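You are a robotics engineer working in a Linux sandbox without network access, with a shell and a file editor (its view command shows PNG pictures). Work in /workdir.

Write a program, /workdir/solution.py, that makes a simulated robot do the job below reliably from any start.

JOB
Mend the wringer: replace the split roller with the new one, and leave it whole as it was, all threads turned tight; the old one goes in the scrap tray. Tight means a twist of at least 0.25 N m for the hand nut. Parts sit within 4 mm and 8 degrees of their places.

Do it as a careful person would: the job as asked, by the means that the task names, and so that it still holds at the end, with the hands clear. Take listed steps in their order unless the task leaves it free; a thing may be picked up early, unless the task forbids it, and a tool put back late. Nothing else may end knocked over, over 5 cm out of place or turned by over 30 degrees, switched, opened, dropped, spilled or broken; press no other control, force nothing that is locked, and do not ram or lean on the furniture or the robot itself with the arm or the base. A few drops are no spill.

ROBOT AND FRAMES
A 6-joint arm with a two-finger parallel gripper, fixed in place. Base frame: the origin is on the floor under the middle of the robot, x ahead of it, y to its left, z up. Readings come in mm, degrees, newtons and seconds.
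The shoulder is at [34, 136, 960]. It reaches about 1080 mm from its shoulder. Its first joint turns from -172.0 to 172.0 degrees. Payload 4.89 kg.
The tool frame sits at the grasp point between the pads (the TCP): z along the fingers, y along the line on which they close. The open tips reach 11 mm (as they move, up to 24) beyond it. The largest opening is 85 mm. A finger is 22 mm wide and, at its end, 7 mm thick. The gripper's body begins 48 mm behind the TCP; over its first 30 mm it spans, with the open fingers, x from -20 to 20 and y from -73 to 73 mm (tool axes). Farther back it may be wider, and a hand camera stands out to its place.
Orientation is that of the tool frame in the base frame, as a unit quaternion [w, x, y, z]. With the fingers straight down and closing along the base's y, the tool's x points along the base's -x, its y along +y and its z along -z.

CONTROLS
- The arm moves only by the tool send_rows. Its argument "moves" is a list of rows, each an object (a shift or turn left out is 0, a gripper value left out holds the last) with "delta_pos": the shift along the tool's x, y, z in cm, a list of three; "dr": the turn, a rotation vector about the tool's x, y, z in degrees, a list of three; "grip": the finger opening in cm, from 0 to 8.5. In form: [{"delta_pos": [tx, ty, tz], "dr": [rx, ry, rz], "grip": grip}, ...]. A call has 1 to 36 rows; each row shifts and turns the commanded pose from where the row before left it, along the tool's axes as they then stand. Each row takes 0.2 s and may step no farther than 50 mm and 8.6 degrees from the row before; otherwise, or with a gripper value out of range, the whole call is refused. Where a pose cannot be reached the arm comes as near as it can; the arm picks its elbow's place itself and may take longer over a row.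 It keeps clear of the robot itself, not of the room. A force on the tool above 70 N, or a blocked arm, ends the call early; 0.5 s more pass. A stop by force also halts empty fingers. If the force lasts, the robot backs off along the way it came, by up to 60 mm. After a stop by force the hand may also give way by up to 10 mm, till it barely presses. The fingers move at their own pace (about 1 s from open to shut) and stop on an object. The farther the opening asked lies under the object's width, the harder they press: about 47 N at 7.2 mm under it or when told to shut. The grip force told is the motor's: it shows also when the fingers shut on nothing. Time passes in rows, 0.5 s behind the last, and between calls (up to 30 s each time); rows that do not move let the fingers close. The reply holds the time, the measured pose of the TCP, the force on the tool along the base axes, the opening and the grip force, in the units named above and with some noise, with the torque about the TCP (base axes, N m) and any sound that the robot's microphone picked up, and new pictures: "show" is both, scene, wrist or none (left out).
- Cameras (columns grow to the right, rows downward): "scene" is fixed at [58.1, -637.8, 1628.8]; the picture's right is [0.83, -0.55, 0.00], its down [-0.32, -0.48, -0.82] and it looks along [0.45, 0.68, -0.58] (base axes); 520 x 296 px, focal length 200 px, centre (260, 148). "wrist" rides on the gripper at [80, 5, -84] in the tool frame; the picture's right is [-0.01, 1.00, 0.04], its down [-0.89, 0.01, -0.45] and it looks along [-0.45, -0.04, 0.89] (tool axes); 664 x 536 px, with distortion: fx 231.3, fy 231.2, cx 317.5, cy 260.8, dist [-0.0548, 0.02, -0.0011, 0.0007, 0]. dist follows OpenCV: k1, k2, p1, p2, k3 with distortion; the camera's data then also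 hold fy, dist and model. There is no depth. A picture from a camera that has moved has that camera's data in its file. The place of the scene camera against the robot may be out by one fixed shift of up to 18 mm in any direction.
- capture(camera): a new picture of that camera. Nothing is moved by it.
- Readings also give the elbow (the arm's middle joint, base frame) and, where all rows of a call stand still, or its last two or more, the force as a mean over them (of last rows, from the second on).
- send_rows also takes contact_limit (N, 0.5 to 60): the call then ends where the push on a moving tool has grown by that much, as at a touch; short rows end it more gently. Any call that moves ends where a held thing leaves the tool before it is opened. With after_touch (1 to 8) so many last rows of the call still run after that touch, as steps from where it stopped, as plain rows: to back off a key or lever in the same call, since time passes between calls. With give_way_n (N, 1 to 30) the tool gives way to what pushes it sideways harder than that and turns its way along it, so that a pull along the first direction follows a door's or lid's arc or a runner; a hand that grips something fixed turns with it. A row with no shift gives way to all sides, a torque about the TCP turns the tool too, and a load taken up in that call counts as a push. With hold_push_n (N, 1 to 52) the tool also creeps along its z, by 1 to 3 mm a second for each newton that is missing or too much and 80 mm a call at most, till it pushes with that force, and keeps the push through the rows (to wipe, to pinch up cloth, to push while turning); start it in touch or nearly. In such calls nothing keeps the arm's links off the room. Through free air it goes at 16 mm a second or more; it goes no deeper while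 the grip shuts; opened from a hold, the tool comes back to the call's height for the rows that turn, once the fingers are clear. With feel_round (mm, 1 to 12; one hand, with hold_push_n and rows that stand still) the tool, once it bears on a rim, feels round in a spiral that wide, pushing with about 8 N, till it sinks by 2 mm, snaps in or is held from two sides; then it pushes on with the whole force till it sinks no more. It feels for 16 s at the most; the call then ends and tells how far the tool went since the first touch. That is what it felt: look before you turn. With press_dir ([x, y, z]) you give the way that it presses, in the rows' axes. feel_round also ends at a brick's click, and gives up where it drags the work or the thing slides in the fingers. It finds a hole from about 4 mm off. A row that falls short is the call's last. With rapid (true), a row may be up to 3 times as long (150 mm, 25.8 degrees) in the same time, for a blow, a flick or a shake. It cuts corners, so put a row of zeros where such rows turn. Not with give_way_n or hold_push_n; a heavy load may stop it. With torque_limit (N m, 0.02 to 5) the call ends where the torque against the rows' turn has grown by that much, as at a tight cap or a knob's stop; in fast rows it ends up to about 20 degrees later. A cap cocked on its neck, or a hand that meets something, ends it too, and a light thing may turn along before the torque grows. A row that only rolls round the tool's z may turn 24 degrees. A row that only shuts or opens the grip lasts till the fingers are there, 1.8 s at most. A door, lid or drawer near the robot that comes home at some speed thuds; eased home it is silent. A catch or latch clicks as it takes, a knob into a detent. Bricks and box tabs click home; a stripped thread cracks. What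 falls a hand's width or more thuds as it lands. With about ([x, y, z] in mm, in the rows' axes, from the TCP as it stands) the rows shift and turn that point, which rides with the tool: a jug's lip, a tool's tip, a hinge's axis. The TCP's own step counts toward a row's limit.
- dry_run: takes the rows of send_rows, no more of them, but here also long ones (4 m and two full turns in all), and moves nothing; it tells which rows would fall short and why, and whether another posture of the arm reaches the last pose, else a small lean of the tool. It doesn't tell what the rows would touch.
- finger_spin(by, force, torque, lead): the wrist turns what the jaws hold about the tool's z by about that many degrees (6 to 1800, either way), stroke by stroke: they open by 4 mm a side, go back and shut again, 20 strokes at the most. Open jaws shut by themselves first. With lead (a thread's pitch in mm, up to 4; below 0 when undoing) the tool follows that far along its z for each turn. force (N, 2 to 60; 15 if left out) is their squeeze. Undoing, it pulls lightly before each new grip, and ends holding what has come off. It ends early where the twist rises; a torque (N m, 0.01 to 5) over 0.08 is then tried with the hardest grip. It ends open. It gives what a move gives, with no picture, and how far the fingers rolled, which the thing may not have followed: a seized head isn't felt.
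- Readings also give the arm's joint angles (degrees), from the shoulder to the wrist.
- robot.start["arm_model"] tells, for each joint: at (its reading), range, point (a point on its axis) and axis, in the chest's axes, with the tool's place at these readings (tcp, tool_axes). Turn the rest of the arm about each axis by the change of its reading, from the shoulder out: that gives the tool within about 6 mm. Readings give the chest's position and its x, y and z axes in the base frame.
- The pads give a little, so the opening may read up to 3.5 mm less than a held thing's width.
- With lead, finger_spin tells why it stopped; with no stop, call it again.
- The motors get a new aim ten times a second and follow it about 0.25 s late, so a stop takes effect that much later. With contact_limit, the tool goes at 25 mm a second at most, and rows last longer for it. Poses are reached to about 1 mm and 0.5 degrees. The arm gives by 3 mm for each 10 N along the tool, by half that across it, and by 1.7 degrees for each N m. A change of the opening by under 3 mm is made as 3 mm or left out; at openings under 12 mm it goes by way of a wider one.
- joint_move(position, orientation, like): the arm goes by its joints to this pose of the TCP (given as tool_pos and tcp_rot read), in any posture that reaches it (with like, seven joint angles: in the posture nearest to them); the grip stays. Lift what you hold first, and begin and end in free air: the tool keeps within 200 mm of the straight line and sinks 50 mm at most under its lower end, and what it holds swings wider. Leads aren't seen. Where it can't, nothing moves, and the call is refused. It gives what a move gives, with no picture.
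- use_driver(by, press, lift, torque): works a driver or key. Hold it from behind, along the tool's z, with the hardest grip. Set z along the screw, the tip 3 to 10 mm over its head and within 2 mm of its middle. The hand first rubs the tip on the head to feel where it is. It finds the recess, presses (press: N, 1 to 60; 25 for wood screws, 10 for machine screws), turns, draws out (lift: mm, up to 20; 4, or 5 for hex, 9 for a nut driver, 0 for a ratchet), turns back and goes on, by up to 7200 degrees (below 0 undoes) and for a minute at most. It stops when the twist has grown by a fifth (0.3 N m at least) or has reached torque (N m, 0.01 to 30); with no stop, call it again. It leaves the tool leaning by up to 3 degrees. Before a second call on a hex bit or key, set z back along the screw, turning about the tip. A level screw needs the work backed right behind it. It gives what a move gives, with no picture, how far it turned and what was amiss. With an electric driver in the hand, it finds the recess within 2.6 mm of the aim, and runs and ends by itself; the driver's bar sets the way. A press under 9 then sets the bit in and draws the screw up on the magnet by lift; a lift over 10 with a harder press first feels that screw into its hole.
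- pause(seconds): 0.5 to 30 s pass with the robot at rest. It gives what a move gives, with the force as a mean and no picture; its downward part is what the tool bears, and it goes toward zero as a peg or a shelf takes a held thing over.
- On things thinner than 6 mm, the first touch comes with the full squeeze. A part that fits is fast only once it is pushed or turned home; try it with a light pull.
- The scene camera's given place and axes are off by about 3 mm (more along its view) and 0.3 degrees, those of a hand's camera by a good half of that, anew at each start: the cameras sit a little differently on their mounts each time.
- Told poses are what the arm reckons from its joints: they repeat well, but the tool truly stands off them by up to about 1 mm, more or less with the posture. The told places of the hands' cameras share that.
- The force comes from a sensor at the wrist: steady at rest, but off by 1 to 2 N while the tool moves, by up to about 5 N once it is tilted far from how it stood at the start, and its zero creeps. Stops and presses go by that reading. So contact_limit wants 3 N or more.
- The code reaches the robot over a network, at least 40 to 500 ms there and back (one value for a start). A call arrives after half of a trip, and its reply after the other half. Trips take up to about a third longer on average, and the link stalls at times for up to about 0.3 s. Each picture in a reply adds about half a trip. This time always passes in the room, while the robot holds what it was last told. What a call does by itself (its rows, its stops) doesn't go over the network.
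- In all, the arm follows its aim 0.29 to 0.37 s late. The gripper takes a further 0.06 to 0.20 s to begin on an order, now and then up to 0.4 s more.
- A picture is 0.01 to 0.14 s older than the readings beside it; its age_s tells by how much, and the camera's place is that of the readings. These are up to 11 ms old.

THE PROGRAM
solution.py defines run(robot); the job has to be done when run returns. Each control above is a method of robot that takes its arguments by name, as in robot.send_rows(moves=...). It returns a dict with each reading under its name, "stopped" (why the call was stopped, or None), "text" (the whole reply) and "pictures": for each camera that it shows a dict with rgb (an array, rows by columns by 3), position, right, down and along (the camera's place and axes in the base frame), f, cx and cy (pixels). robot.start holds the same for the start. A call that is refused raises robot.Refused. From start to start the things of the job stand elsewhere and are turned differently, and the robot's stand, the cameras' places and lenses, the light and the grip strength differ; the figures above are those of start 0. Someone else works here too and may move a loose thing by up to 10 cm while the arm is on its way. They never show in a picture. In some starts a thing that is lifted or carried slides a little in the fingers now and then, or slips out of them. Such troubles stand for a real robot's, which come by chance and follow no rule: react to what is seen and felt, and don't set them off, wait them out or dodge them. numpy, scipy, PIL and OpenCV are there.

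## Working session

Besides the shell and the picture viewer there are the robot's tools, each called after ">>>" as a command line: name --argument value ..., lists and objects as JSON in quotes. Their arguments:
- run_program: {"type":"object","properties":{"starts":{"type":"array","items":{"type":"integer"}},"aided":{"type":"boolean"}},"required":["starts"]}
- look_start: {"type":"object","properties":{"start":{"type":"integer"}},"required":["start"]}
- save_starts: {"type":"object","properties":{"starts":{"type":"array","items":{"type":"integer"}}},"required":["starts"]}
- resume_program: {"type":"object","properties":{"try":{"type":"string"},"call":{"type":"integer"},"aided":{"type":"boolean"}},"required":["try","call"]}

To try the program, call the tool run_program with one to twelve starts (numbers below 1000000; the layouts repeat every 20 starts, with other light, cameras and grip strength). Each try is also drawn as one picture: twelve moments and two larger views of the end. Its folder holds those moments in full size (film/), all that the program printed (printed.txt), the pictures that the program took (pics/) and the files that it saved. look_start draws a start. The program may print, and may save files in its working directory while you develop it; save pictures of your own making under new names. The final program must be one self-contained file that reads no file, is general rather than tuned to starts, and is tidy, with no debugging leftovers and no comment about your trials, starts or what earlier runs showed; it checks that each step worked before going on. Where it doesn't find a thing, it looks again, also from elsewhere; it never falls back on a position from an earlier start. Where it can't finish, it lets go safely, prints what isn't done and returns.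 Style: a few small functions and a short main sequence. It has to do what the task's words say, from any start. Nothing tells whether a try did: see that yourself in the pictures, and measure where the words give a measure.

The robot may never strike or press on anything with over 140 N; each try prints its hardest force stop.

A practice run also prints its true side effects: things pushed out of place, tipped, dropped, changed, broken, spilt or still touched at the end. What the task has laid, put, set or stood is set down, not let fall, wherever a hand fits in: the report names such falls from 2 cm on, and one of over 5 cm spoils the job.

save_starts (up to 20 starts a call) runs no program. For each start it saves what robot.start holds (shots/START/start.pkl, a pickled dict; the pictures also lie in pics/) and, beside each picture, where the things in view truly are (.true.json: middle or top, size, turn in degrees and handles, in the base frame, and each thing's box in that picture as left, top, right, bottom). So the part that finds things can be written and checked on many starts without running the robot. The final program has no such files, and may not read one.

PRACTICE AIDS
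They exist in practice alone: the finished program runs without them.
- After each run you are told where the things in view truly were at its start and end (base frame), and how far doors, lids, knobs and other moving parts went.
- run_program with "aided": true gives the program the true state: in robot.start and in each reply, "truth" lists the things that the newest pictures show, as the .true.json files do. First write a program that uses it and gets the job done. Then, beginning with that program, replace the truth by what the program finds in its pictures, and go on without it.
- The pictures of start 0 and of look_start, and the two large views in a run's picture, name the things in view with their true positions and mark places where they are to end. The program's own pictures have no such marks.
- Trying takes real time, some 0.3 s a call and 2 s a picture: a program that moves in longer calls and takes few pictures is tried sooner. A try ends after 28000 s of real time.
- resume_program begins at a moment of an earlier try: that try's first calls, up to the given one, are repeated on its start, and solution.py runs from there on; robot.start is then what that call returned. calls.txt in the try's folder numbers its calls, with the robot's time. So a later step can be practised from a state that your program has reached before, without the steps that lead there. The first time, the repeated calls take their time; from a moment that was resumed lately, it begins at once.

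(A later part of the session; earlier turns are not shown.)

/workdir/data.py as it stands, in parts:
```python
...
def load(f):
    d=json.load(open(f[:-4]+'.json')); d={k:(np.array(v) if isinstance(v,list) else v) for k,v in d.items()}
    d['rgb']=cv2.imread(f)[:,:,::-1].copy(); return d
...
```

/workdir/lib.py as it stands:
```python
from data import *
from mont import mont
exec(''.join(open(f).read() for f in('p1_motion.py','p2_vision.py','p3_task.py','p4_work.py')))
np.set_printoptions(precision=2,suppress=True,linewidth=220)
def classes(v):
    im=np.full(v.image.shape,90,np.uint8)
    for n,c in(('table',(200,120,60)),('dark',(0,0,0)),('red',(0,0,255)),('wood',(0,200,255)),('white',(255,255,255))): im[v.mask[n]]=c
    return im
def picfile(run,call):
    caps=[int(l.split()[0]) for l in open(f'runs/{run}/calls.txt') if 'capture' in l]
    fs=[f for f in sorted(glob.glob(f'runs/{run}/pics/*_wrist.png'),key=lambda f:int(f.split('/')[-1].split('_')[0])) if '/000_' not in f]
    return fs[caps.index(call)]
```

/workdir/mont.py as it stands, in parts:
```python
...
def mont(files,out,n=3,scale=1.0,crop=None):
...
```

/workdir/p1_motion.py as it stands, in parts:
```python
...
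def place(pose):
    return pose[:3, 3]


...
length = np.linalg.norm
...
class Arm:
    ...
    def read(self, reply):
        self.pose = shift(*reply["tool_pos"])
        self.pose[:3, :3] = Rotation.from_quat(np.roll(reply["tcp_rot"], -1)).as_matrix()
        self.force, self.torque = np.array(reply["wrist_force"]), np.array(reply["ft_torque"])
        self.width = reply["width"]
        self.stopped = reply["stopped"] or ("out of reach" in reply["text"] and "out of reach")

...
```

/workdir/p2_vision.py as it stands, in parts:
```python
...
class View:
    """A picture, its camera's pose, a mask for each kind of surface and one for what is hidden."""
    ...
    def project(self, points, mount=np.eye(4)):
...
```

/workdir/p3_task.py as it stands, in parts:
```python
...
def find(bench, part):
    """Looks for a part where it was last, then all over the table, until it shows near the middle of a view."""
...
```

>>> run_program --starts '[0,1,2,3,4,5,6,7,9,10,11,12]' --aided true

```text
start 0: the program ran to its end; ended at 493 s after 199 calls; force stops 0; side effects: wring block1 on the floor; wring spring1 on the floor; picture: runs/019_start0/film.png
truly, at the start (base frame, mm): new roller middle [656.0, 513.0, 806.0], turned 0.0 degrees; bearing block middle [748.0, 346.0, 920.0], turned -80.0 degrees; bearing block middle [789.0, 101.0, 920.0], turned -80.0 degrees; pressure spring middle [789.0, 101.0, 949.0], turned -80.0 degrees; top bar middle [768.0, 223.0, 975.0], turned -80.0 degrees; hand nut middle [723.0, 342.0, 995.0], turned 120.0 degrees; hand nut middle [814.0, 105.0, 993.0], turned -80.0 degrees; split roller middle [768.0, 223.0, 891.0], turned -80.0 degrees; wring scrap top [740.0, -140.0, 781.0], turned -88.0 degrees
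truly, at the end (base frame, mm): new roller middle [656.0, 513.0, 806.0], turned 0.0 degrees; bearing block middle [748.0, 346.0, 920.0], turned -80.0 degrees; pressure spring middle [748.0, 346.0, 949.0], turned -80.0 degrees; top bar middle [575.0, 192.0, 786.0], turned -81.0 degrees; hand nut middle [588.0, 392.0, 786.0], turned 28.0 degrees; hand nut middle [652.0, 7.0, 786.0], turned 99.0 degrees; split roller middle [768.0, 223.0, 891.0], turned -80.0 degrees; wring scrap top [740.0, -140.0, 781.0], turned -88.0 degrees; wringer crank middle [770.0, 211.0, 846.0], turned to 0.0 degrees (shut 0.0, open 360.0)
truly, parts that move: wringer crank turns from 0 (shut) to 360 (open) degrees: 0 at the start, 0 to 0 on the way, 0 at the end
Trouble: a move was stopped (practice drop)
Trouble: the bearing block was not found
Trouble: the bearing block was not found
Trouble: the bearing block was not found
Trouble: the bearing block was not found
Not done: the bearing block could not be dealt with

start 1: the program ran to its end; ended at 1470 s after 690 calls; force stops 1, the hardest at 70 N; side effects: none; picture: runs/019_start1/film.png
truly, at the start (base frame, mm): new roller middle [788.0, -407.0, 716.0], turned 124.0 degrees; bearing block middle [764.0, -468.0, 822.0], turned -126.0 degrees; top bar middle [700.0, -556.0, 869.0], turned -126.0 degrees; hand nut middle [746.0, -455.0, 886.0], turned -157.0 degrees; split roller middle [700.0, -556.0, 797.0], turned -126.0 degrees; wring scrap top [542.0, -889.0, 701.0], turned -140.0 degrees
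truly, at the end (base frame, mm): new roller middle [701.0, -555.0, 797.0], turned 54.0 degrees; bearing block middle [709.0, -260.0, 717.0], turned -126.0 degrees; pressure spring middle [709.0, -259.0, 743.0], turned -126.0 degrees; bearing block middle [432.0, -674.0, 717.0], turned 29.0 degrees; pressure spring middle [695.0, -449.0, 705.0], turned 40.0 degrees; top bar middle [559.0, -455.0, 706.0], turned -126.0 degrees; hand nut middle [667.0, -318.0, 706.0], turned 72.0 degrees; hand nut middle [476.0, -611.0, 706.0], turned -20.0 degrees; split roller middle [528.0, -894.0, 719.0], turned 130.0 degrees; wring scrap top [543.0, -890.0, 701.0], turned -140.0 degrees; wringer crank middle [694.0, -565.0, 758.0], turned to 0.0 degrees (shut 0.0, open 360.0)
truly, parts that move: wringer crank turns from 0 (shut) to 360 (open) degrees: 0 at the start, 0 to 0 on the way, 0 at the end
Trouble: a move was stopped (practice drop)
Trouble: the hand can't get at the spring
Trouble: the spring does not stay in its place
Trouble: something is in the way of the spring
Trouble: the spring does not stay in its place
Trouble: something is in the way of the spring
Trouble: the spring could not be dealt with
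Trouble: the fingers missed the spring
Trouble: the fingers missed the spring
Trouble: something is in the way of the spring
Trouble: the spring does not stay in its place
Trouble: something is in the way of the spring
Trouble: the spring could not be dealt with
Trouble: the spring does not stay in its place
Trouble: the spring was not found
Trouble: something is in the way of the spring
Trouble: something is in the way of the spring
Trouble: the fingers missed the spring
Trouble: the spring could not be dealt with
Trouble: the hand can't get at the spring
Trouble: the fingers missed the spring
Trouble: the fingers missed the spring
Trouble: the fingers missed the spring
Trouble: the spring was not found
Trouble: the spring could not be dealt with
Trouble: the spring was not found
Trouble: the fingers missed the spring
Trouble: the fingers missed the spring
Trouble: something is in the way of the spring
Trouble: a move was stopped (stopped in row 18: the force on the tool passed its limit at 70 N (the readings are from after the stop); the commanded pose is now the measured one)
Trouble: the spring could not be dealt with
Not done: the bearing block could not be dealt with

start 2: the program ran to its end; ended at 1443 s after 555 calls; force stops 0; side effects: none; picture: runs/019_start2/film.png
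truly, at the start (base frame, mm): new roller middle [760.0, -306.0, 820.0], turned -54.0 degrees; bearing block middle [691.0, -426.0, 938.0], turned -139.0 degrees; pressure spring middle [691.0, -426.0, 969.0], turned -139.0 degrees; bearing block middle [497.0, -598.0, 938.0], turned -139.0 degrees; top bar middle [594.0, -512.0, 995.0], turned -139.0 degrees; hand nut middle [674.0, -407.0, 1015.0], turned 16.0 degrees; hand nut middle [514.0, -617.0, 1016.0], turned -132.0 degrees; split roller middle [594.0, -512.0, 909.0], turned -139.0 degrees; wring scrap top [291.0, -864.0, 794.0], turned -111.0 degrees
truly, at the end (base frame, mm): new roller middle [593.0, -513.0, 908.0], turned -139.0 degrees; bearing block middle [753.0, -383.0, 810.0], turned 139.0 degrees; pressure spring middle [745.0, -434.0, 799.0], turned -138.0 degrees; bearing block middle [496.0, -598.0, 938.0], turned -139.0 degrees; pressure spring middle [496.0, -598.0, 969.0], turned -139.0 degrees; top bar middle [456.0, -354.0, 800.0], turned -139.0 degrees; hand nut middle [623.0, -241.0, 800.0], turned -120.0 degrees; hand nut middle [363.0, -536.0, 800.0], turned 77.0 degrees; split roller middle [301.0, -858.0, 816.0], turned -21.0 degrees; wring scrap top [291.0, -864.0, 794.0], turned -111.0 degrees; wringer crank middle [584.0, -521.0, 862.0], turned to 0.0 degrees (shut 0.0, open 360.0); leaflet middle [998.0, -515.0, 935.0], turned -126.0 degrees; roller cradle middle [779.0, -297.0, 805.0], turned -127.0 degrees
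truly, parts that move: wringer crank turns from 0 (shut) to 360 (open) degrees: 0 at the start, 0 to 0 on the way, 0 at the end
Trouble: a move was stopped (practice drop)
Trouble: the new roller is no longer where it was seen
Trouble: the hand can't get at the spring
Trouble: the hand can't get at the spring
Trouble: the hand can't get at the spring
Trouble: the hand can't get at the spring
Trouble: the hand can't get at the spring
Trouble: the spring could not be dealt with
Trouble: the hand can't get at the spring
Trouble: the hand can't get at the spring
Trouble: the spring does not stay in its place
Trouble: the hand can't get at the spring
Trouble: the hand can't get at the spring
Trouble: the spring could not be dealt with
Trouble: the hand can't get at the spring
Trouble: the hand can't get at the spring
Trouble: the hand can't get at the spring
Trouble: the hand can't get at the spring
Trouble: the hand can't get at the spring
Trouble: the spring could not be dealt with
Trouble: the hand can't get at the spring
Trouble: the hand can't get at the spring
Trouble: the hand can't get at the spring
Trouble: the hand can't get at the spring
Trouble: the hand can't get at the spring
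Trouble: the spring could not be dealt with
Trouble: the hand can't get at the spring
Trouble: the spring does not stay in its place
Trouble: the hand can't get at the spring
Trouble: the hand can't get at the spring
Trouble: the hand can't get at the spring
Trouble: the spring could not be dealt with
Not done: the bearing block could not be dealt with

start 3: the program ran to its end; ended at 876 s after 333 calls; force stops 0; side effects: wring block1 on the floor; picture: runs/019_start3/film.png
truly, at the start (base frame, mm): new roller middle [473.0, -597.0, 736.0], turned -21.0 degrees; bearing block middle [526.0, -691.0, 849.0], turned -148.0 degrees; pressure spring middle [526.0, -691.0, 876.0], turned -148.0 degrees; top bar middle [428.0, -753.0, 900.0], turned -148.0 degrees; hand nut middle [514.0, -672.0, 919.0], turned 110.0 degrees; split roller middle [428.0, -753.0, 822.0], turned -148.0 degrees; wring scrap top [208.0, -977.0, 720.0], turned -148.0 degrees
truly, at the end (base frame, mm): new roller middle [429.0, -752.0, 822.0], turned 32.0 degrees; bearing block middle [552.0, -516.0, 737.0], turned -148.0 degrees; top bar middle [219.0, -654.0, 725.0], turned -148.0 degrees; hand nut middle [98.0, -798.0, 725.0], turned -132.0 degrees; split roller middle [191.0, -979.0, 740.0], turned 122.0 degrees; wring scrap top [210.0, -976.0, 720.0], turned -148.0 degrees; scrap tray middle [210.0, -976.0, 730.0], turned -148.0 degrees
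truly, parts that move: wringer crank turns from 0 (shut) to 360 (open) degrees: 0 at the start, 0 to 0 on the way, 0 at the end
Trouble: a move was stopped (practice drop)
Trouble: the bearing block was not found
Trouble: the bearing block was not found
Trouble: the bearing block was not found
Trouble: the bearing block was not found
Not done: the bearing block could not be dealt with

start 4: the program ran to its end; ended at 1104 s after 401 calls; force stops 0; side effects: wring block0 was dropped, not set down; picture: runs/019_start4/film.png
truly, at the start (base frame, mm): new roller middle [502.0, -469.0, 791.0], turned 38.0 degrees; bearing block middle [704.0, -430.0, 913.0], turned -134.0 degrees; pressure spring middle [704.0, -430.0, 942.0], turned -134.0 degrees; bearing block middle [532.0, -609.0, 913.0], turned -134.0 degrees; pressure spring middle [532.0, -609.0, 942.0], turned -134.0 degrees; top bar middle [618.0, -520.0, 967.0], turned -134.0 degrees; hand nut middle [686.0, -413.0, 987.0], turned -103.0 degrees; hand nut middle [550.0, -627.0, 986.0], turned -134.0 degrees; split roller middle [618.0, -520.0, 884.0], turned -134.0 degrees; wring scrap top [403.0, -843.0, 775.0], turned -146.0 degrees
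truly, at the end (base frame, mm): new roller middle [617.0, -521.0, 884.0], turned 46.0 degrees; bearing block middle [630.0, -391.0, 791.0], turned -78.0 degrees; pressure spring middle [362.0, -629.0, 779.0], turned -85.0 degrees; bearing block middle [532.0, -610.0, 913.0], turned -134.0 degrees; top bar middle [415.0, -445.0, 780.0], turned -133.0 degrees; hand nut middle [594.0, -327.0, 780.0], turned 96.0 degrees; hand nut middle [330.0, -627.0, 780.0], turned 28.0 degrees; split roller middle [402.0, -837.0, 795.0], turned 124.0 degrees; wring scrap top [403.0, -844.0, 775.0], turned -146.0 degrees; wringer crank middle [609.0, -529.0, 840.0], turned to 0.0 degrees (shut 0.0, open 360.0)
truly, parts that move: wringer crank turns from 0 (shut) to 360 (open) degrees: 0 at the start, 0 to 0 on the way, 0 at the end
Trouble: a move was stopped (practice drop)
Trouble: the bearing block does not stay in its place
Trouble: the bearing block does not stay in its place
Trouble: the bearing block does not stay in its place
Trouble: the bearing block does not stay in its place
Trouble: the bearing block does not stay in its place
Not done: the bearing block could not be dealt with

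start 5: the program ran to its end; ended at 947 s after 409 calls; force stops 0; side effects: wring nut1 on the floor; picture: runs/019_start5/film.png
truly, at the start (base frame, mm): new roller middle [795.0, -99.0, 724.0], turned -124.0 degrees; bearing block middle [614.0, 57.0, 837.0], turned -97.0 degrees; bearing block middle [588.0, -173.0, 837.0], turned -97.0 degrees; top bar middle [601.0, -58.0, 888.0], turned -97.0 degrees; hand nut middle [591.0, 60.0, 905.0], turned -97.0 degrees; hand nut middle [611.0, -176.0, 905.0], turned -97.0 degrees; split roller middle [601.0, -58.0, 810.0], turned -97.0 degrees; wring scrap top [522.0, -358.0, 708.0], turned -67.0 degrees; wringer crank middle [600.0, -70.0, 769.0], turned to 0.0 degrees (shut 0.0, open 360.0)
truly, at the end (base frame, mm): new roller middle [600.0, -59.0, 810.0], turned -97.0 degrees; bearing block middle [615.0, 57.0, 837.0], turned -97.0 degrees; pressure spring middle [614.0, 57.0, 864.0], turned -97.0 degrees; bearing block middle [587.0, -174.0, 837.0], turned -97.0 degrees; pressure spring middle [588.0, -173.0, 864.0], turned -97.0 degrees; top bar middle [601.0, -58.0, 888.0], turned -97.0 degrees; hand nut middle [474.0, 143.0, 713.0], turned 102.0 degrees; split roller middle [522.0, -354.0, 728.0], turned 24.0 degrees; wring scrap top [522.0, -358.0, 708.0], turned -67.0 degrees; wringer crank middle [600.0, -70.0, 769.0], turned to 0.0 degrees (shut 0.0, open 360.0)
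truly, parts that move: wringer crank turns from 0 (shut) to 360 (open) degrees: 0 at the start, 0 to 0 on the way, 0 at the end
Trouble: a move was stopped (practice drop)
Trouble: the hand nut was not found
Trouble: the hand nut was not found
Trouble: the hand nut was not found
Trouble: the hand nut was not found
Trouble: the hand nut was not found
Trouble: the hand nut was not found
Trouble: the hand nut was not found
Not done: the hand nut could not be dealt with

start 6: the program ran to its end; ended at 495 s after 213 calls; force stops 0; side effects: none; picture: runs/019_start6/film.png
truly, at the start (base frame, mm): new roller middle [611.0, -463.0, 745.0], turned -58.0 degrees; bearing block middle [593.0, -590.0, 860.0], turned -149.0 degrees; pressure spring middle [593.0, -590.0, 888.0], turned -149.0 degrees; bearing block middle [392.0, -713.0, 860.0], turned -149.0 degrees; pressure spring middle [392.0, -713.0, 888.0], turned -149.0 degrees; top bar middle [493.0, -651.0, 912.0], turned -149.0 degrees; hand nut middle [581.0, -570.0, 932.0], turned -172.0 degrees; hand nut middle [404.0, -733.0, 930.0], turned -123.0 degrees; split roller middle [493.0, -651.0, 833.0], turned -149.0 degrees; wring scrap top [109.0, -806.0, 729.0], turned -148.0 degrees
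truly, at the end (base frame, mm): new roller middle [617.0, -459.0, 745.0], turned -58.0 degrees; bearing block middle [666.0, -369.0, 746.0], turned -148.0 degrees; pressure spring middle [666.0, -369.0, 774.0], turned -148.0 degrees; bearing block middle [175.0, -592.0, 746.0], turned -149.0 degrees; pressure spring middle [175.0, -592.0, 774.0], turned -149.0 degrees; top bar middle [400.0, -480.0, 733.0], turned -149.0 degrees; hand nut middle [291.0, -637.0, 734.0], turned 162.0 degrees; hand nut middle [251.0, -620.0, 734.0], turned 41.0 degrees; split roller middle [117.0, -809.0, 748.0], turned -58.0 degrees; wring scrap top [109.0, -807.0, 729.0], turned -148.0 degrees; wringer crank middle [483.0, -658.0, 790.0], turned to 0.0 degrees (shut 0.0, open 360.0)
truly, parts that move: wringer crank turns from 0 (shut) to 360 (open) degrees: 0 at the start, 0 to 0 on the way, 0 at the end
Trouble: a move was stopped (practice drop)
Trouble: the new roller is no longer where it was seen
Trouble: the new roller is no longer where it was seen
Trouble: the new roller is no longer where it was seen
Trouble: the new roller is no longer where it was seen
Trouble: the new roller is no longer where it was seen
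Not done: the new roller could not be dealt with

start 7: the program ran to its end; ended at 901 s after 357 calls; force stops 0; side effects: none; picture: runs/019_start7/film.png
truly, at the start (base frame, mm): new roller middle [677.0, -405.0, 805.0], turned -67.0 degrees; bearing block middle [418.0, -674.0, 933.0], turned -146.0 degrees; pressure spring middle [418.0, -674.0, 964.0], turned -146.0 degrees; top bar middle [527.0, -601.0, 991.0], turned -146.0 degrees; hand nut middle [621.0, -507.0, 1013.0], turned 132.0 degrees; hand nut middle [432.0, -696.0, 1011.0], turned -24.0 degrees; split roller middle [527.0, -601.0, 903.0], turned -146.0 degrees; wring scrap top [203.0, -816.0, 787.0], turned -163.0 degrees
truly, at the end (base frame, mm): new roller middle [526.0, -603.0, 903.0], turned -146.0 degrees; bearing block middle [636.0, -528.0, 933.0], turned -146.0 degrees; bearing block middle [417.0, -675.0, 933.0], turned -146.0 degrees; pressure spring middle [418.0, -675.0, 964.0], turned -146.0 degrees; top bar middle [527.0, -603.0, 991.0], turned -146.0 degrees; hand nut middle [592.0, -397.0, 793.0], turned -41.0 degrees; hand nut middle [244.0, -594.0, 800.0], turned 17.0 degrees; split roller middle [208.0, -819.0, 809.0], turned -73.0 degrees; wring scrap top [203.0, -816.0, 787.0], turned -163.0 degrees; wringer crank middle [516.0, -609.0, 856.0], turned to 0.0 degrees (shut 0.0, open 360.0)
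truly, parts that move: wringer crank turns from 0 (shut) to 360 (open) degrees: 0 at the start, 0 to 0 on the way, 0 at the end
Trouble: a move was stopped (practice drop)
Trouble: the new roller is no longer where it was seen
Trouble: the hand nut was not found
Trouble: the hand nut was not found
Trouble: the hand nut was not found
Trouble: the hand nut was not found
Trouble: the hand nut was not found
Not done: the hand nut could not be dealt with

start 9: the program ran to its end; ended at 680 s after 242 calls; force stops 0; side effects: wring split is still touched; picture: runs/019_start9/film.png
truly, at the start (base frame, mm): new roller middle [624.0, -305.0, 811.0], turned -55.0 degrees; bearing block middle [582.0, -462.0, 932.0], turned -133.0 degrees; pressure spring middle [582.0, -462.0, 961.0], turned -133.0 degrees; bearing block middle [412.0, -642.0, 932.0], turned -133.0 degrees; pressure spring middle [412.0, -642.0, 961.0], turned -133.0 degrees; top bar middle [497.0, -552.0, 986.0], turned -133.0 degrees; hand nut middle [430.0, -659.0, 1005.0], turned 86.0 degrees; split roller middle [497.0, -552.0, 903.0], turned -133.0 degrees; wring scrap top [292.0, -864.0, 794.0], turned -134.0 degrees
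truly, at the end (base frame, mm): new roller middle [624.0, -305.0, 811.0], turned -55.0 degrees; bearing block middle [472.0, -267.0, 812.0], turned -133.0 degrees; bearing block middle [165.0, -596.0, 812.0], turned -133.0 degrees; pressure spring middle [165.0, -596.0, 842.0], turned -133.0 degrees; top bar middle [355.0, -418.0, 799.0], turned -133.0 degrees; hand nut middle [521.0, -308.0, 799.0], turned 96.0 degrees; hand nut middle [254.0, -592.0, 799.0], turned -80.0 degrees; split roller middle [569.0, -291.0, 1134.0], turned -53.0 degrees; wring scrap top [291.0, -864.0, 794.0], turned -134.0 degrees; roller cradle middle [731.0, -319.0, 804.0], turned 5.0 degrees; wringer crank middle [489.0, -561.0, 859.0], turned to 6.6 degrees (shut 0.0, open 360.0); leaflet middle [923.0, -445.0, 922.0], turned -145.0 degrees
truly, parts that move: wringer crank turns from 0 (shut) to 360 (open) degrees: 0 at the start, 0 to 6.6 on the way, 6.6 at the end
Trouble: a move was stopped (practice drop)
Trouble: the split roller does not stay in its place
Trouble: the split roller does not stay in its place
Trouble: the split roller did not come to rest
Trouble: there is no room for the split roller
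Not done: the split roller could not be dealt with

start 10: the program ran to its end; ended at 710 s after 262 calls; force stops 0; side effects: none; picture: runs/019_start10/film.png
truly, at the start (base frame, mm): new roller middle [826.0, -265.0, 803.0], turned -54.0 degrees; bearing block middle [580.0, -539.0, 941.0], turned -139.0 degrees; bearing block middle [366.0, -721.0, 941.0], turned -139.0 degrees; pressure spring middle [366.0, -721.0, 974.0], turned -139.0 degrees; top bar middle [473.0, -630.0, 1002.0], turned -139.0 degrees; hand nut middle [561.0, -517.0, 1024.0], turned 95.0 degrees; split roller middle [473.0, -630.0, 908.0], turned -139.0 degrees; wring scrap top [73.0, -853.0, 784.0], turned -141.0 degrees
truly, at the end (base frame, mm): new roller middle [953.0, -227.0, 803.0], turned -71.0 degrees; bearing block middle [501.0, -324.0, 805.0], turned -140.0 degrees; pressure spring middle [501.0, -323.0, 838.0], turned -140.0 degrees; bearing block middle [165.0, -607.0, 805.0], turned -140.0 degrees; pressure spring middle [165.0, -606.0, 838.0], turned -140.0 degrees; top bar middle [341.0, -474.0, 790.0], turned -140.0 degrees; hand nut middle [544.0, -391.0, 790.0], turned -90.0 degrees; hand nut middle [225.0, -663.0, 790.0], turned 147.0 degrees; split roller middle [81.0, -854.0, 808.0], turned -51.0 degrees; wring scrap top [73.0, -853.0, 784.0], turned -141.0 degrees; wringer crank middle [462.0, -639.0, 858.0], turned to 0.0 degrees (shut 0.0, open 360.0)
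truly, parts that move: wringer crank turns from 0 (shut) to 360 (open) degrees: 0 at the start, 0 to 0 on the way, 0 at the end
Trouble: the new roller is no longer where it was seen
Trouble: a move was stopped (practice drop)
Trouble: the new roller does not stay in its place
Trouble: the new roller does not stay in its place
Trouble: the new roller does not stay in its place
Not done: the new roller could not be dealt with

start 11: the program ran to its end; ended at 779 s after 260 calls; force stops 0; side effects: none; picture: runs/019_start11/film.png
truly, at the start (base frame, mm): new roller middle [700.0, -42.0, 735.0], turned -174.0 degrees; bearing block middle [712.0, -112.0, 847.0], turned -103.0 degrees; pressure spring middle [712.0, -112.0, 874.0], turned -103.0 degrees; bearing block middle [660.0, -335.0, 847.0], turned -103.0 degrees; top bar middle [686.0, -224.0, 897.0], turned -103.0 degrees; hand nut middle [689.0, -107.0, 914.0], turned -103.0 degrees; hand nut middle [682.0, -340.0, 915.0], turned 140.0 degrees; split roller middle [686.0, -224.0, 820.0], turned -103.0 degrees; wring scrap top [557.0, -540.0, 719.0], turned -123.0 degrees
truly, at the end (base frame, mm): new roller middle [754.0, -262.0, 776.0], turned -144.0 degrees; bearing block middle [602.0, 33.0, 736.0], turned -103.0 degrees; pressure spring middle [602.0, 33.0, 763.0], turned -103.0 degrees; bearing block middle [407.0, -589.0, 736.0], turned -104.0 degrees; pressure spring middle [407.0, -588.0, 763.0], turned -105.0 degrees; top bar middle [505.0, -206.0, 724.0], turned -103.0 degrees; hand nut middle [539.0, -23.0, 724.0], turned 104.0 degrees; hand nut middle [449.0, -378.0, 724.0], turned -2.0 degrees; split roller middle [571.0, -526.0, 738.0], turned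 -32.0 degrees; wring scrap top [558.0, -540.0, 719.0], turned -123.0 degrees; wringer crank middle [683.0, -235.0, 779.0], turned to -4.5 degrees (shut 0.0, open 360.0)
truly, parts that move: wringer crank turns from 0 (shut) to 360 (open) degrees: 0 at the start, -4.5 to 0 on the way, -4.5 at the end
Trouble: a move was stopped (practice drop)
Trouble: the new roller does not stay in its place
Trouble: the new roller does not stay in its place
Trouble: the new roller does not stay in its place
Trouble: the new roller does not stay in its place
Not done: the new roller could not be dealt with

start 12: the program ran to its end; ended at 577 s after 239 calls; force stops 0; side effects: wring split on the floor; wring split was dropped, not set down; picture: runs/019_start12/film.png
truly, at the start (base frame, mm): new roller middle [736.0, -212.0, 792.0], turned -57.0 degrees; bearing block middle [706.0, -290.0, 910.0], turned -128.0 degrees; pressure spring middle [706.0, -290.0, 938.0], turned -128.0 degrees; bearing block middle [558.0, -479.0, 910.0], turned -128.0 degrees; pressure spring middle [558.0, -479.0, 938.0], turned -128.0 degrees; top bar middle [632.0, -384.0, 963.0], turned -128.0 degrees; hand nut middle [687.0, -275.0, 982.0], turned 36.0 degrees; hand nut middle [577.0, -494.0, 981.0], turned -128.0 degrees; split roller middle [632.0, -384.0, 882.0], turned -128.0 degrees; wring scrap top [426.0, -658.0, 776.0], turned -150.0 degrees
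truly, at the end (base frame, mm): new roller middle [736.0, -212.0, 792.0], turned -57.0 degrees; hand nut middle [608.0, -124.0, 781.0], turned -100.0 degrees; wring scrap top [52.0, -964.0, 776.0], turned -91.0 degrees; roller cradle middle [854.0, -143.0, 786.0], turned -157.0 degrees; leaflet middle [1099.0, -258.0, 910.0], turned -128.0 degrees
truly, parts that move: wringer crank turns from 0 (shut) to 360 (open) degrees: 0 at the start, 0 to 5.7 on the way, 5.7 at the end
Trouble: a move was stopped (practice drop)
Trouble: the scrap tray was not found
Trouble: the scrap tray was not found
Trouble: the scrap tray was not found
Trouble: the scrap tray was not found
Not done: the split roller could not be dealt with
```

```bash
cd /workdir
for r in 013_start5 014_start2 014_start14 014_start15 018_start2 018_start14; do echo == $r; grep -n "left the tool" -B4 -A7 runs/$r/log.txt | head -14 | cut -c1-170; done; ls runs/018_start14 | head -20; grep -c . runs/018_start14/calls.txt; head -c 600 runs/018_start14/printed.txt
```

```text
== 013_start5
95- 173  390   feel (8,) False [ 0.3 -1.1 -0.3] [-0.1  0.1 -0.7] w 40.9
96- 174  392   grip 0 25.2 [-0.1 -0.1 -1. ] tq before 0.01
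97- 175  393   feel (25,) False [ 0.2 -0.6 -0.2] [-0.4 -0.1 -3.2] w 25.2
98- 175  393   > lower_in bearing block
99: 176  395    STOP stopped in row 4: the held thing left the tool; the commanded pose is now the measured one 0.0
100: 176  395    TROUBLE lower_in a move was stopped (stopped in row 4: the held thing left the tool; the commanded pose is now the measured one)
101: 176  395   TROUBLE put_in a move was stopped (stopped in row 4: the held thing left the tool; the commanded pose is now the measured one)
102- 180  398  END real 286 cpu 7
== 014_start2
36-  92  231   spot [  -0. -210.    0.]
37-  92  231   grip [-23.1   0.   26.5  -0.   -0.  180. ] tool z [ 0. -0. -1.] [-52.  86. 696.]
38-  94  238   feel (8,) False [ 0.5  0.3 -0.2] [0.5 0.5 0.5] w 48.8
39-  95  239   grip 0 33.2 [1.1 0.7 0.2] tq before 0.02
40:  96  241   STOP stopped in row 7: the held thing left the tool; the commanded pose is now the measured one 0.0
41-  96  241   feel (25,) True [  0.6   0.5 -18.8] [-0.1  0.6 -0.2] w 0.0
42-  96  241   TROUBLE park the top bar does not come up
43- 100  247  END real 183 cpu 3
== 014_start14
14-  45  107   grip 0 28.0 [ 0.3  0.1 -0.1] tq before 0.01
15-  47  113   feel (6, 1.5) False [0.1 0.  0.3] [-0.1 -0.3 -0.6] w 28.0
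16-  48  115   feel (25,) False [0. 0. 0.] [-0.2 -0.3 -0.7] w 28.0
17-  48  115   > set_down hand nut
18:  49  120    STOP stopped in row 23: the held thing left the tool; the commanded pose is now the measured one 0.0
19-  49  120    TEXT heard: thud
20:  49  120    TROUBLE set_down a move was stopped (stopped in row 23: the held thing left the tool; the commanded pose is now the measured one)
21:  49  120   TROUBLE park a move was stopped (stopped in row 23: the held thing left the tool; the commanded pose is now the measured one)
22-  53  124  END real 89 cpu 2
== 014_start15
124- 213  628   feel (8,) False [-0.4  0.5  0.5] [ 0.   0.2 -0.1] w 49.9
125- 214  630   grip 0 33.9 [-0.7  0.9  1.4] tq before 0.02
126- 215  632   feel (25,) False [-0.1  0.6  0.7] [ 0.   0.3 -3.4] w 33.9
127- 215  632   > lower_in top bar
128: 216  634    STOP stopped in row 5: the held thing left the tool; the commanded pose is now the measured one 0.0
129: 216  634    TROUBLE lower_in a move was stopped (stopped in row 5: the held thing left the tool; the commanded pose is now the measured one)
130: 216  634   TROUBLE put_in a move was stopped (stopped in row 5: the held thing left the tool; the commanded pose is now the measured one)
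131- 220  641  END real 451 cpu 16
== 018_start2
57- 139  341     fit#7 [-3.9  0.3  3.4 -0.  -0.  -1.4] q0.88 scrap tray err [-0.9  0.3  3.4] yaw 19.6
58- 139  341    recognised [ 290.1 -863.7  793.9   -0.    -0.   158.6]
59- 139  341   grip [ 0.   0.   9.7 -0.   0.   0. ] tool z [ 0. -0. -1.] [-54.  85. 659.]
60- 141  350   feel (8,) False [ 0.2 -0.2 -0.1] [0.2 0.2 0.8] w 59.2
61: 143  355   STOP stopped in row 10: the held thing left the tool; the commanded pose is now the measured one 36.8
62- 143  355   feel (25,) True [  0.2  -0.1 -98.6] [ 0.8 -0.1 -0.4] w 36.8
63- 143  355   TROUBLE scrap the split roller did not come up
64- 143  355  > free_hand split roller
65- 145  358  > scrap split roller
66- 145  358   > find scrap tray
67- 147  362     fit#8 [ 0.4  0.5  1.7  0.  -0.  -0. ] q0.96 scrap tray err [-0.5  0.8  5. ] yaw 21.0
68- 147  362    recognised [ 290.5 -863.2  795.5   -0.    -0.   158.6]
== 018_start14
125- 227  543   grip [ -3.4  -0.   26.9  -0.   -0.  180. ] tool z [ 0.  0. -1.] [-64.  74. 393.]
126- 229  548   feel (8,) False [-0.4  0.2  0.1] [-0.2  0.1  0.9] w 42.7
127- 231  552   feel (25,) False [-0.3  0.7  0.4] [ 0.   0.  -2.6] w 27.6
128- 231  552   > lower_in top bar
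129: 232  554    STOP stopped in row 6: the held thing left the tool; the commanded pose is now the measured one 19.9
130- 232  554    TEXT heard: thud
131: 232  554    TROUBLE lower_in a move was stopped (stopped in row 6: the held thing left the tool; the commanded pose is now the measured one)
132: 232  554   TROUBLE put_in a move was stopped (stopped in row 6: the held thing left the tool; the commanded pose is now the measured one)
133- 232  554  > free_hand top bar
134- 234  556  > put_in top bar
135- 234  556   > find top bar
136- 236  560     fit#20 [-0.   0.6  0.1 -0.  -0.   0.9] q0.90 top bar err [-0.4 -1.  -0.3] yaw -40.1
137- 236  560     fit#21 [ 5.3  5.1  0.8 -0.  -0.   2.5] q0.20 hand nut err [206.   -6.1  -0.5] yaw -12.5
138- 236  560    recognised [ 365.6 -358.   681.2    0.    -0.  -139.1]
calls.txt
f051_1.jpg
f100_2.jpg
f115_3.jpg
f130_4.jpg
f145_5.jpg
f152_6.jpg
f158_7.jpg
f160_8.jpg
f167_9.jpg
f169_10.jpg
f171_11.jpg
f173_12.jpg
f179_13.jpg
f193_14.jpg
f193_15.jpg
f199_16.jpg
f213_17.jpg
f219_18.jpg
f227_19.jpg
371
Trouble: a move was stopped (stopped in row 6: the held thing left the tool; the commanded pose is now the measured one)
```

```bash
cd /workdir && python3 - <<'E'
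import glob,re,collections
D=collections.defaultdict(list)
for f in sorted(glob.glob('runs/019_*/log.txt')):
    name=None;cur=[]
    for l in open(f):
        m=re.search(r'> (put_in|scrap|tip_up) (.*)',l)
        if m: name=m.group(2)
        if 'agreement' in l:
            cur.append(l.split()[-1])
            if len(cur)==3: D[name].append('%s@%s:%s'%(f.split('/')[1][9:],l.split()[0],'/'.join(c[2:] for c in cur))); cur=[]
for k,v in D.items(): print(k,' '.join(v))
E
python3 - <<'E'
import os; os.chdir('/workdir')
from lib import *
print(open('mont.py').read())
print(open('data.py').read())
E
```

```text
new roller 1@157:97/84/95 10@171:98/84/98 10@178:98/84/98 11@162:94/80/91 2@164:96/82/96 2@171:97/82/97 3@201:96/82/90 4@177:87/79/85 5@219:93/81/81 6@180:78/91/70 6@187:78/91/69 6@194:78/91/70 6@201:77/91/70 6@208:78/92/70 7@167:99/90/99 7@174:98/89/98
bearing block 1@184:94/36/27 1@198:90/23/25 2@192:69/43/39 3@222:71/33/36 4@224:70/30/39 5@243:72/32/37 5@268:73/29/34 7@195:52/36/38 7@216:67/31/40
spring 1@315:41/07/23 1@323:49/11/19 1@491:50/12/17 1@549:51/12/18 1@557:45/11/19 1@565:46/11/18 1@635:50/12/17 1@647:55/14/17
top bar 5@283:93/59/81 7@233:92/63/81
split roller 9@224:59/55/59
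import sys,cv2,numpy as np,glob
def mont(files,out,n=3,scale=1.0,crop=None):
    ims=[]
    for f in files:
        im=cv2.imread(f) if isinstance(f,str) else f
        if crop: im=im[crop[1]:crop[3],crop[0]:crop[2]]
        im=cv2.resize(im,None,fx=scale,fy=scale,interpolation=cv2.INTER_CUBIC if scale>1 else cv2.INTER_AREA)
        if isinstance(f,str): cv2.putText(im,'/'.join(f.split('/')[1::2])[:-4],(3,14),0,0.45,(0,255,255),1)
        ims.append(im)
    h=max(i.shape[0] for i in ims);w=max(i.shape[1] for i in ims)
    ims=[cv2.copyMakeBorder(i,0,h-i.shape[0],0,w-i.shape[1],0) for i in ims]
    while len(ims)%n: ims.append(np.zeros_like(ims[0]))
    cv2.imwrite(out,np.vstack([np.hstack(ims[i:i+n]) for i in range(0,len(ims),n)]))
if __name__=='__main__':
    out,n,sc=sys.argv[1],int(sys.argv[2]),float(sys.argv[3])
    crop=None;fs=sys.argv[4:]
    if ',' in fs[0]: crop=list(map(int,fs[0].split(',')));fs=fs[1:]
    mont(fs,out,n,sc,crop)

import json,glob,cv2,numpy as np
def load(f):
    d=json.load(open(f[:-4]+'.json')); d={k:(np.array(v) if isinstance(v,list) else v) for k,v in d.items()}
    d['rgb']=cv2.imread(f)[:,:,::-1].copy(); return d
def pics(run): return [load(f) for f in sorted(glob.glob(f'runs/{run}/pics/*_wrist.png'),key=lambda f:int(f.split('/')[-1].split('_')[0]))]
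def truth(s):
    T={}
    for c in('scene','wrist'):
        for t in json.load(open(f'shots/{s%20}/pics/000_{c}.true.json'))['things']:
            t.pop('box',None)
            if t not in T.setdefault(t['name'],[]): T[t['name']].append(t)
    return T
S=[1,3,4,5,7,8,10,11,13,14,17,19]
```

```bash
cd /workdir && python3 - <<'E'
from lib import *
fs=[picfile(r,c) for r,c in (('019_start10',171),('019_start6',180),('019_start1',315),('019_start5',283))]
import glob
fs+= [sorted(glob.glob('runs/019_start6/f177*'))[0], sorted(glob.glob('runs/019_start1/f31[0-4]*'))[-1]]
mont(fs,'v/a.png',3,0.75)
E
sed -n '/^ 17[0-9]/p' runs/019_start6/log.txt | cut -c1-150 | head -20; sed -n '/^ 30[5-9]/p;/^ 31[0-9]/p' runs/019_start1/log.txt | cut -c1-150 | grep -v agreement| tail -22
```

```text
 171  410     fit#108 [ 0.   0.2  0.4 -0.  -0.   0.1] q0.99 split roller err [0.6 0.8 0.1] yaw -31.9
 171  410    recognised [ 117.6 -808.2  748.1   -0.     0.   122.1]
 171  410   > find scrap tray
 173  411     fit#109 [-4.3 -1.3 -0.2 -0.  -0.  -0. ] q0.96 split roller err [-6.9  4.3 -2.1] yaw -32.0
 173  411    recognised [ 110.1 -804.7  731.7   -0.     0.   122. ]
 173  411  > put_in new roller
 173  411   > find new roller
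 175  417     fit#110 [-2.3 -1.4  0.7 -0.  -0.   1.6] q0.86 new roller err [-7.9 16.1 -0.4] yaw -30.4
 175  417    recognised [ 609.1 -442.9  744.6   -0.     0.   121.6]
 175  417   grip [ -2.3   0.   12.9  -0.  -10.    0. ] tool z [-0.09  0.15 -0.98] [-50.   8. 639.]
 177  424    fit#111 [-1.1  0.4 -0.4 -0.  -0.   0.1] q0.77 new roller err [-9.  16.5 -0.8] yaw -31.9
 177  424    fit#112 [ 0.3  0.2  0.3 -0.  -0.   1.6] q0.68 new roller err [-16.2  28.1  -0.8] yaw -30.4
 177  424    fit#113 [0. 0. 0. 0. 0. 0.] q0.00 top bar err [-34.1 317.7  10.9] yaw -31.0
 177  424   recognised [ 608.  -442.5  744.2   -0.     0.   121.6]
 177  424   grip [ -2.3   0.   12.9  -0.  -10.    0. ] tool z [-0.09  0.15 -0.98] [-50.   8. 638.]
 179  431   feel (8,) False [0.8 0.2 0.2] [ 0.5  0.7 -0.7] w 55.1
 306  725     recognised [ 620.2 -389.   696.4    0.    -0.  -160.3]
 306  725     grip [ 0.   0.  35.7 -0.   0.   0. ] tool z [ 0. -0. -1.] [-46.  24. 569.]
 308  730     recognised None
 308  730     > find spring
 310  734       fit#299 [ 9.7 -2.2  0.1  0.  -0.  -0.1] q0.67 pressure spring err [6.3 3.5 5.4] yaw 1.9
 310  734       fit#300 [ 6.8 -7.3  0.1  0.   0.  -1.3] q0.67 pressure spring err [ 3.4 -1.5 -0.7] yaw 0.7
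 310  734       fit#301 [ 6.8 -7.3  0.1  0.   0.  -1.3] q0.67 pressure spring err [ 3.4 -1.5 -0.7] yaw 0.7
 310  734      recognised [ 699.3 -448.5  696.5   -0.    -0.    39.9]
 310  734     grip [ 0.   0.  35.7 -0.   0.   0. ] tool z [ 0.  0. -1.] [-45.   5. 669.]
 312  738      fit#302 [ 3.7 -2.   0.   0.  -0.  -0.1] q0.61 pressure spring err [3.  2.  5.3] yaw 1.9
 312  738      fit#303 [ 4.2 -8.1  0.   0.   0.  -5.1] q0.57 pressure spring err [ 3.5 -4.  -0.8] yaw -3.1
 312  738      fit#304 [ 4.2 -8.1  0.   0.   0.  -5.1] q0.57 pressure spring err [ 3.5 -4.  -0.8] yaw -3.1
 312  738      fit#305 [-5.7 -0.1  0.   0.   0.   0.2] q0.44 top bar err [59.5 61.   4.3] yaw 36.2
 312  738      fit#306 [-0.5  1.3 -0.   0.  -0.   1.8] q0.26 hand nut err [-43.3 -73.6  -1.8] yaw 19.8
 312  738      fit#307 [-0.5  1.3 -0.   0.  -0.   1.8] q0.26 hand nut err [-43.3 -73.6  -1.8] yaw 19.8
 312  738     recognised [ 696.  -450.   696.4    0.    -0.    39.9]
 312  738     grip [ 0.   0.  35.7 -0.   0.   0. ] tool z [ 0.  0. -1.] [-45.   5. 668.]
 314  742     feel (8,) False [-0.2 -0.3  0.7] [-0.9  0.2  2.2] w 32.1
 316  744     TROUBLE put_in the fingers missed the spring
 316  744    > free_hand spring
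 318  747    > put_in spring
 318  747     grip [ 0.   0.  35.7 -0.   0.   0. ] tool z [ 0.  0. -1.] [-45.   5. 668.]
```

View /workdir/v/a.png

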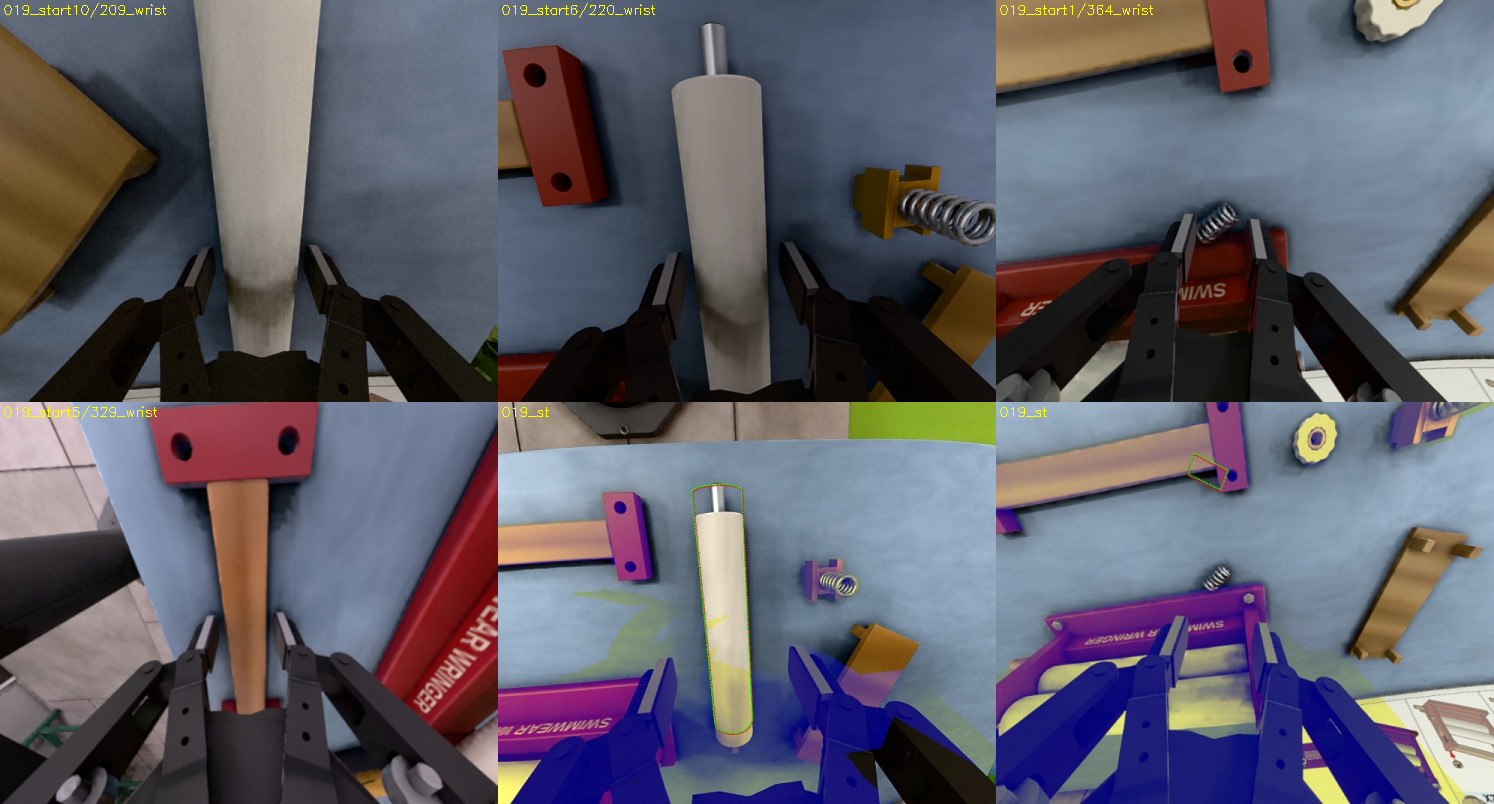

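```bash
cd /workdir && python3 - <<'E'
from lib import *
import glob,re
def last(run,before,n=1):
    caps=[int(l.split()[0]) for l in open(f'runs/{run}/calls.txt') if 'capture' in l]
    return picfile(run,[c for c in caps if c<=before][-n])
def first_trouble(run,text):
    return [int(l.split()[0]) for l in open(f'runs/{run}/log.txt') if text in l][0]
fs=[]
for r,t,n in (('019_start4','does not stay',1),('019_start7','nut was not found',9),('019_start10','does not stay',1),('019_start2',"can't get",1),('019_start11','does not stay',1),('019_start9','does not stay',1)):
    c=first_trouble(r,t); print(r,c); fs.append(last(r,c,n))
mont(fs,'v/a.png',3,0.75)
E
grep -m1 -B22 "does not stay" runs/019_start10/log.txt | grep -v "fit#.*q0.[0-4]" | cut -c1-150;  grep -m1 -B60 "does not stay" runs/019_start4/log.txt | grep "recogn" | cut -c1-150
```

```text
019_start4 260
019_start7 262
019_start10 209
019_start2 214
019_start11 187
019_start9 176
 195  473   > find new roller
 197  480     fit#22 [17.6  3.9  0.2  0.  -0.  -3.3] q0.64 leaflet err [-118.4   17.9 -119.8] yaw -44.3
 197  480     fit#23 [  7.6 -15.1   1.2  -0.   -0.   -1.3] q0.55 leaflet err [-139.7 -147.  -118.8] yaw -42.3
 197  480    recognised [ 885.6 -494.1  803.2    0.    -0.    40.7]
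 197  480   grip [ -1.7   0.    9.6  -0.  -10.    0. ] tool z [ 0.27 -0.04 -0.96] [-41.  98. 795.]
 199  489   recognised None
 199  489   > find new roller
 201  497     fit#24 [14.7  3.5 -1.6  0.  -0.  -3.4] q0.62 leaflet err [-117.2   17.2 -121.6] yaw -44.4
 201  497     fit#25 [  6.6 -13.    0.7   0.    0.    0.6] q0.57 leaflet err [-143.  -149.5 -119.3] yaw -40.4
 201  497    recognised [ 886.8 -494.8  801.4    0.    -0.    40.6]
 201  497   grip [ -1.7   0.    9.6  -0.  -10.    0. ] tool z [ 0.27 -0.04 -0.96] [-41.  98. 796.]
 203  505   recognised None
 203  505   > find new roller
 205  513     fit#26 [13.6  1.1  0.   0.  -0.  -3.2] q0.64 leaflet err [-118.    17.8 -120. ] yaw -44.2
 205  513     fit#27 [  6.1 -12.5   0.6   0.    0.   -1.5] q0.53 leaflet err [-139.6 -147.6 -119.4] yaw -42.5
 205  513    recognised [ 886.  -494.2  803.     0.    -0.    40.8]
 205  513   grip [ -1.7   0.    9.6  -0.  -10.    0. ] tool z [ 0.27 -0.04 -0.96] [-41.  98. 795.]
 207  522   recognised None
 207  522   > find new roller
 209  530     fit#28 [15.3  3.5  0.2  0.  -0.  -3.2] q0.64 leaflet err [-118.1   17.7 -119.8] yaw -44.2
 209  530     fit#29 [  8.  -15.8   0.9   0.    0.   -1.4] q0.57 leaflet err [-139.4 -147.5 -119.1] yaw -42.4
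 209  530    recognised [ 885.9 -494.3  803.2    0.    -0.    40.8]
 209  530   TROUBLE put_in the new roller does not stay in its place
 254  692    recognised [ 632.5 -411.3  784.5    6.3 -124.3 -124.3]
 256  699   recognised [ 628.  -396.6  771.1    0.     0.   150.1]
 258  706   recognised None
 260  711    recognised [ 627.3 -411.   789.   -61.7   73.8   61.7]
```

View /workdir/v/a.png

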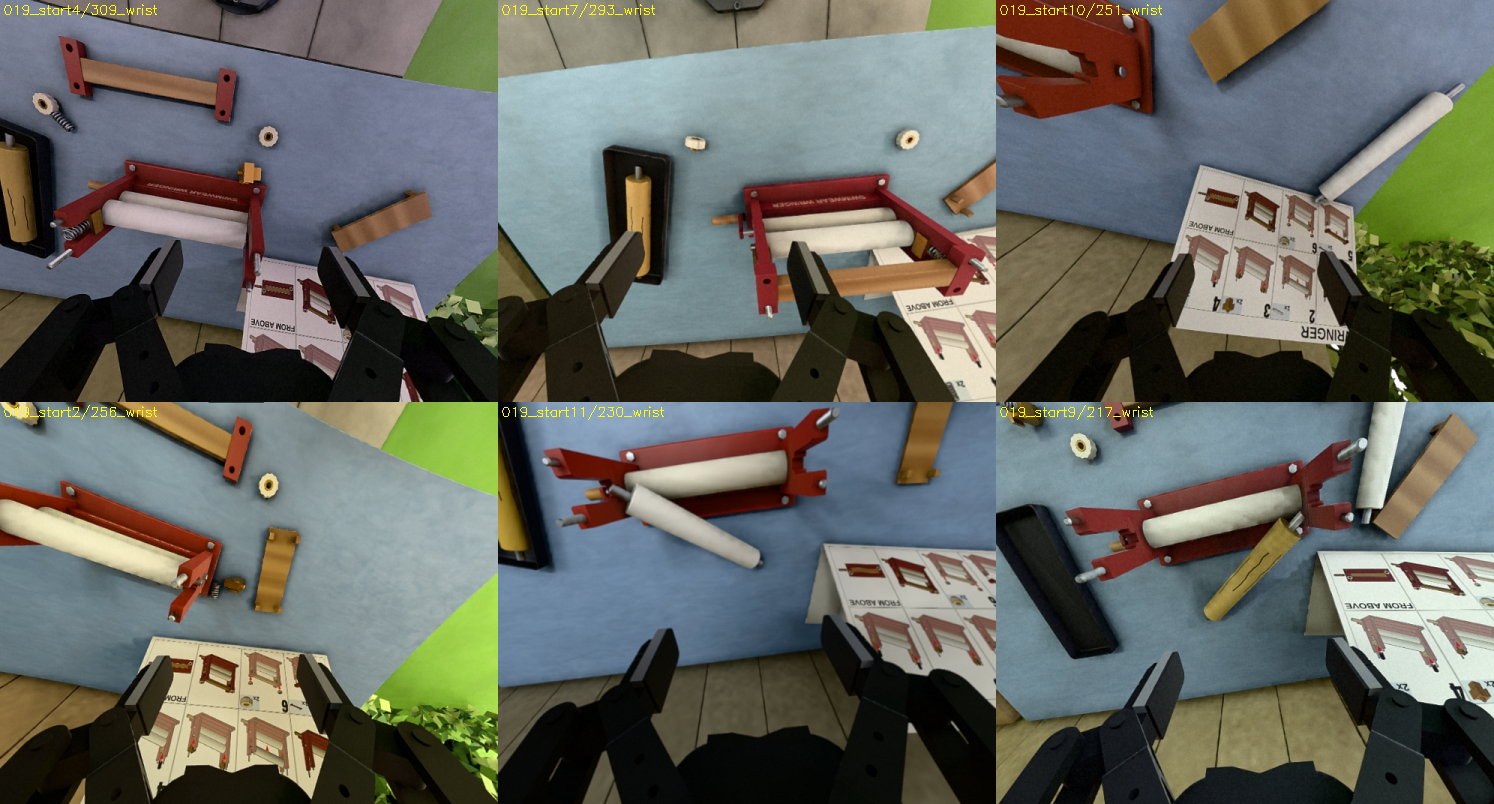

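```bash
cd /workdir
python3 - <<'E'
from lib import *
def crop(f,x,y,r=40): 
    im=cv2.imread(f)[max(y-r,0):y+r,max(x-r,0):x+r]; return cv2.resize(im,(320,320),interpolation=cv2.INTER_CUBIC)
ims=[crop('runs/019_start7/pics/293_wrist.png',263,191,25),crop('runs/019_start4/pics/309_wrist.png',333,231,25),crop('runs/019_start2/pics/256_wrist.png',303,246,30)]
# nut on rim from other views
P=np.array([244,-594,800.])
fs=sorted(glob.glob('runs/019_start7/pics/*_wrist.png'))
out=[]
for f in fs:
    n=int(f.split('/')[-1][:3])
    if 130<n<320:
        v=View(load(f)); p=v.project(P); d=place(v.eye)-P
        if 30<p[0]<630 and 30<p[1]<330: out.append((length(d),d[2]/length(d),f,p))
for _,_,f,p in sorted(out,key=lambda o:o[0])[:3]+sorted(out,key=lambda o:o[1])[:2]: ims.append(crop(f,int(p[0]),int(p[1]),int(9000/_ ) if 0 else 35))
mont(ims,'v/a.png',4)
E
```

```text
(no output)
```

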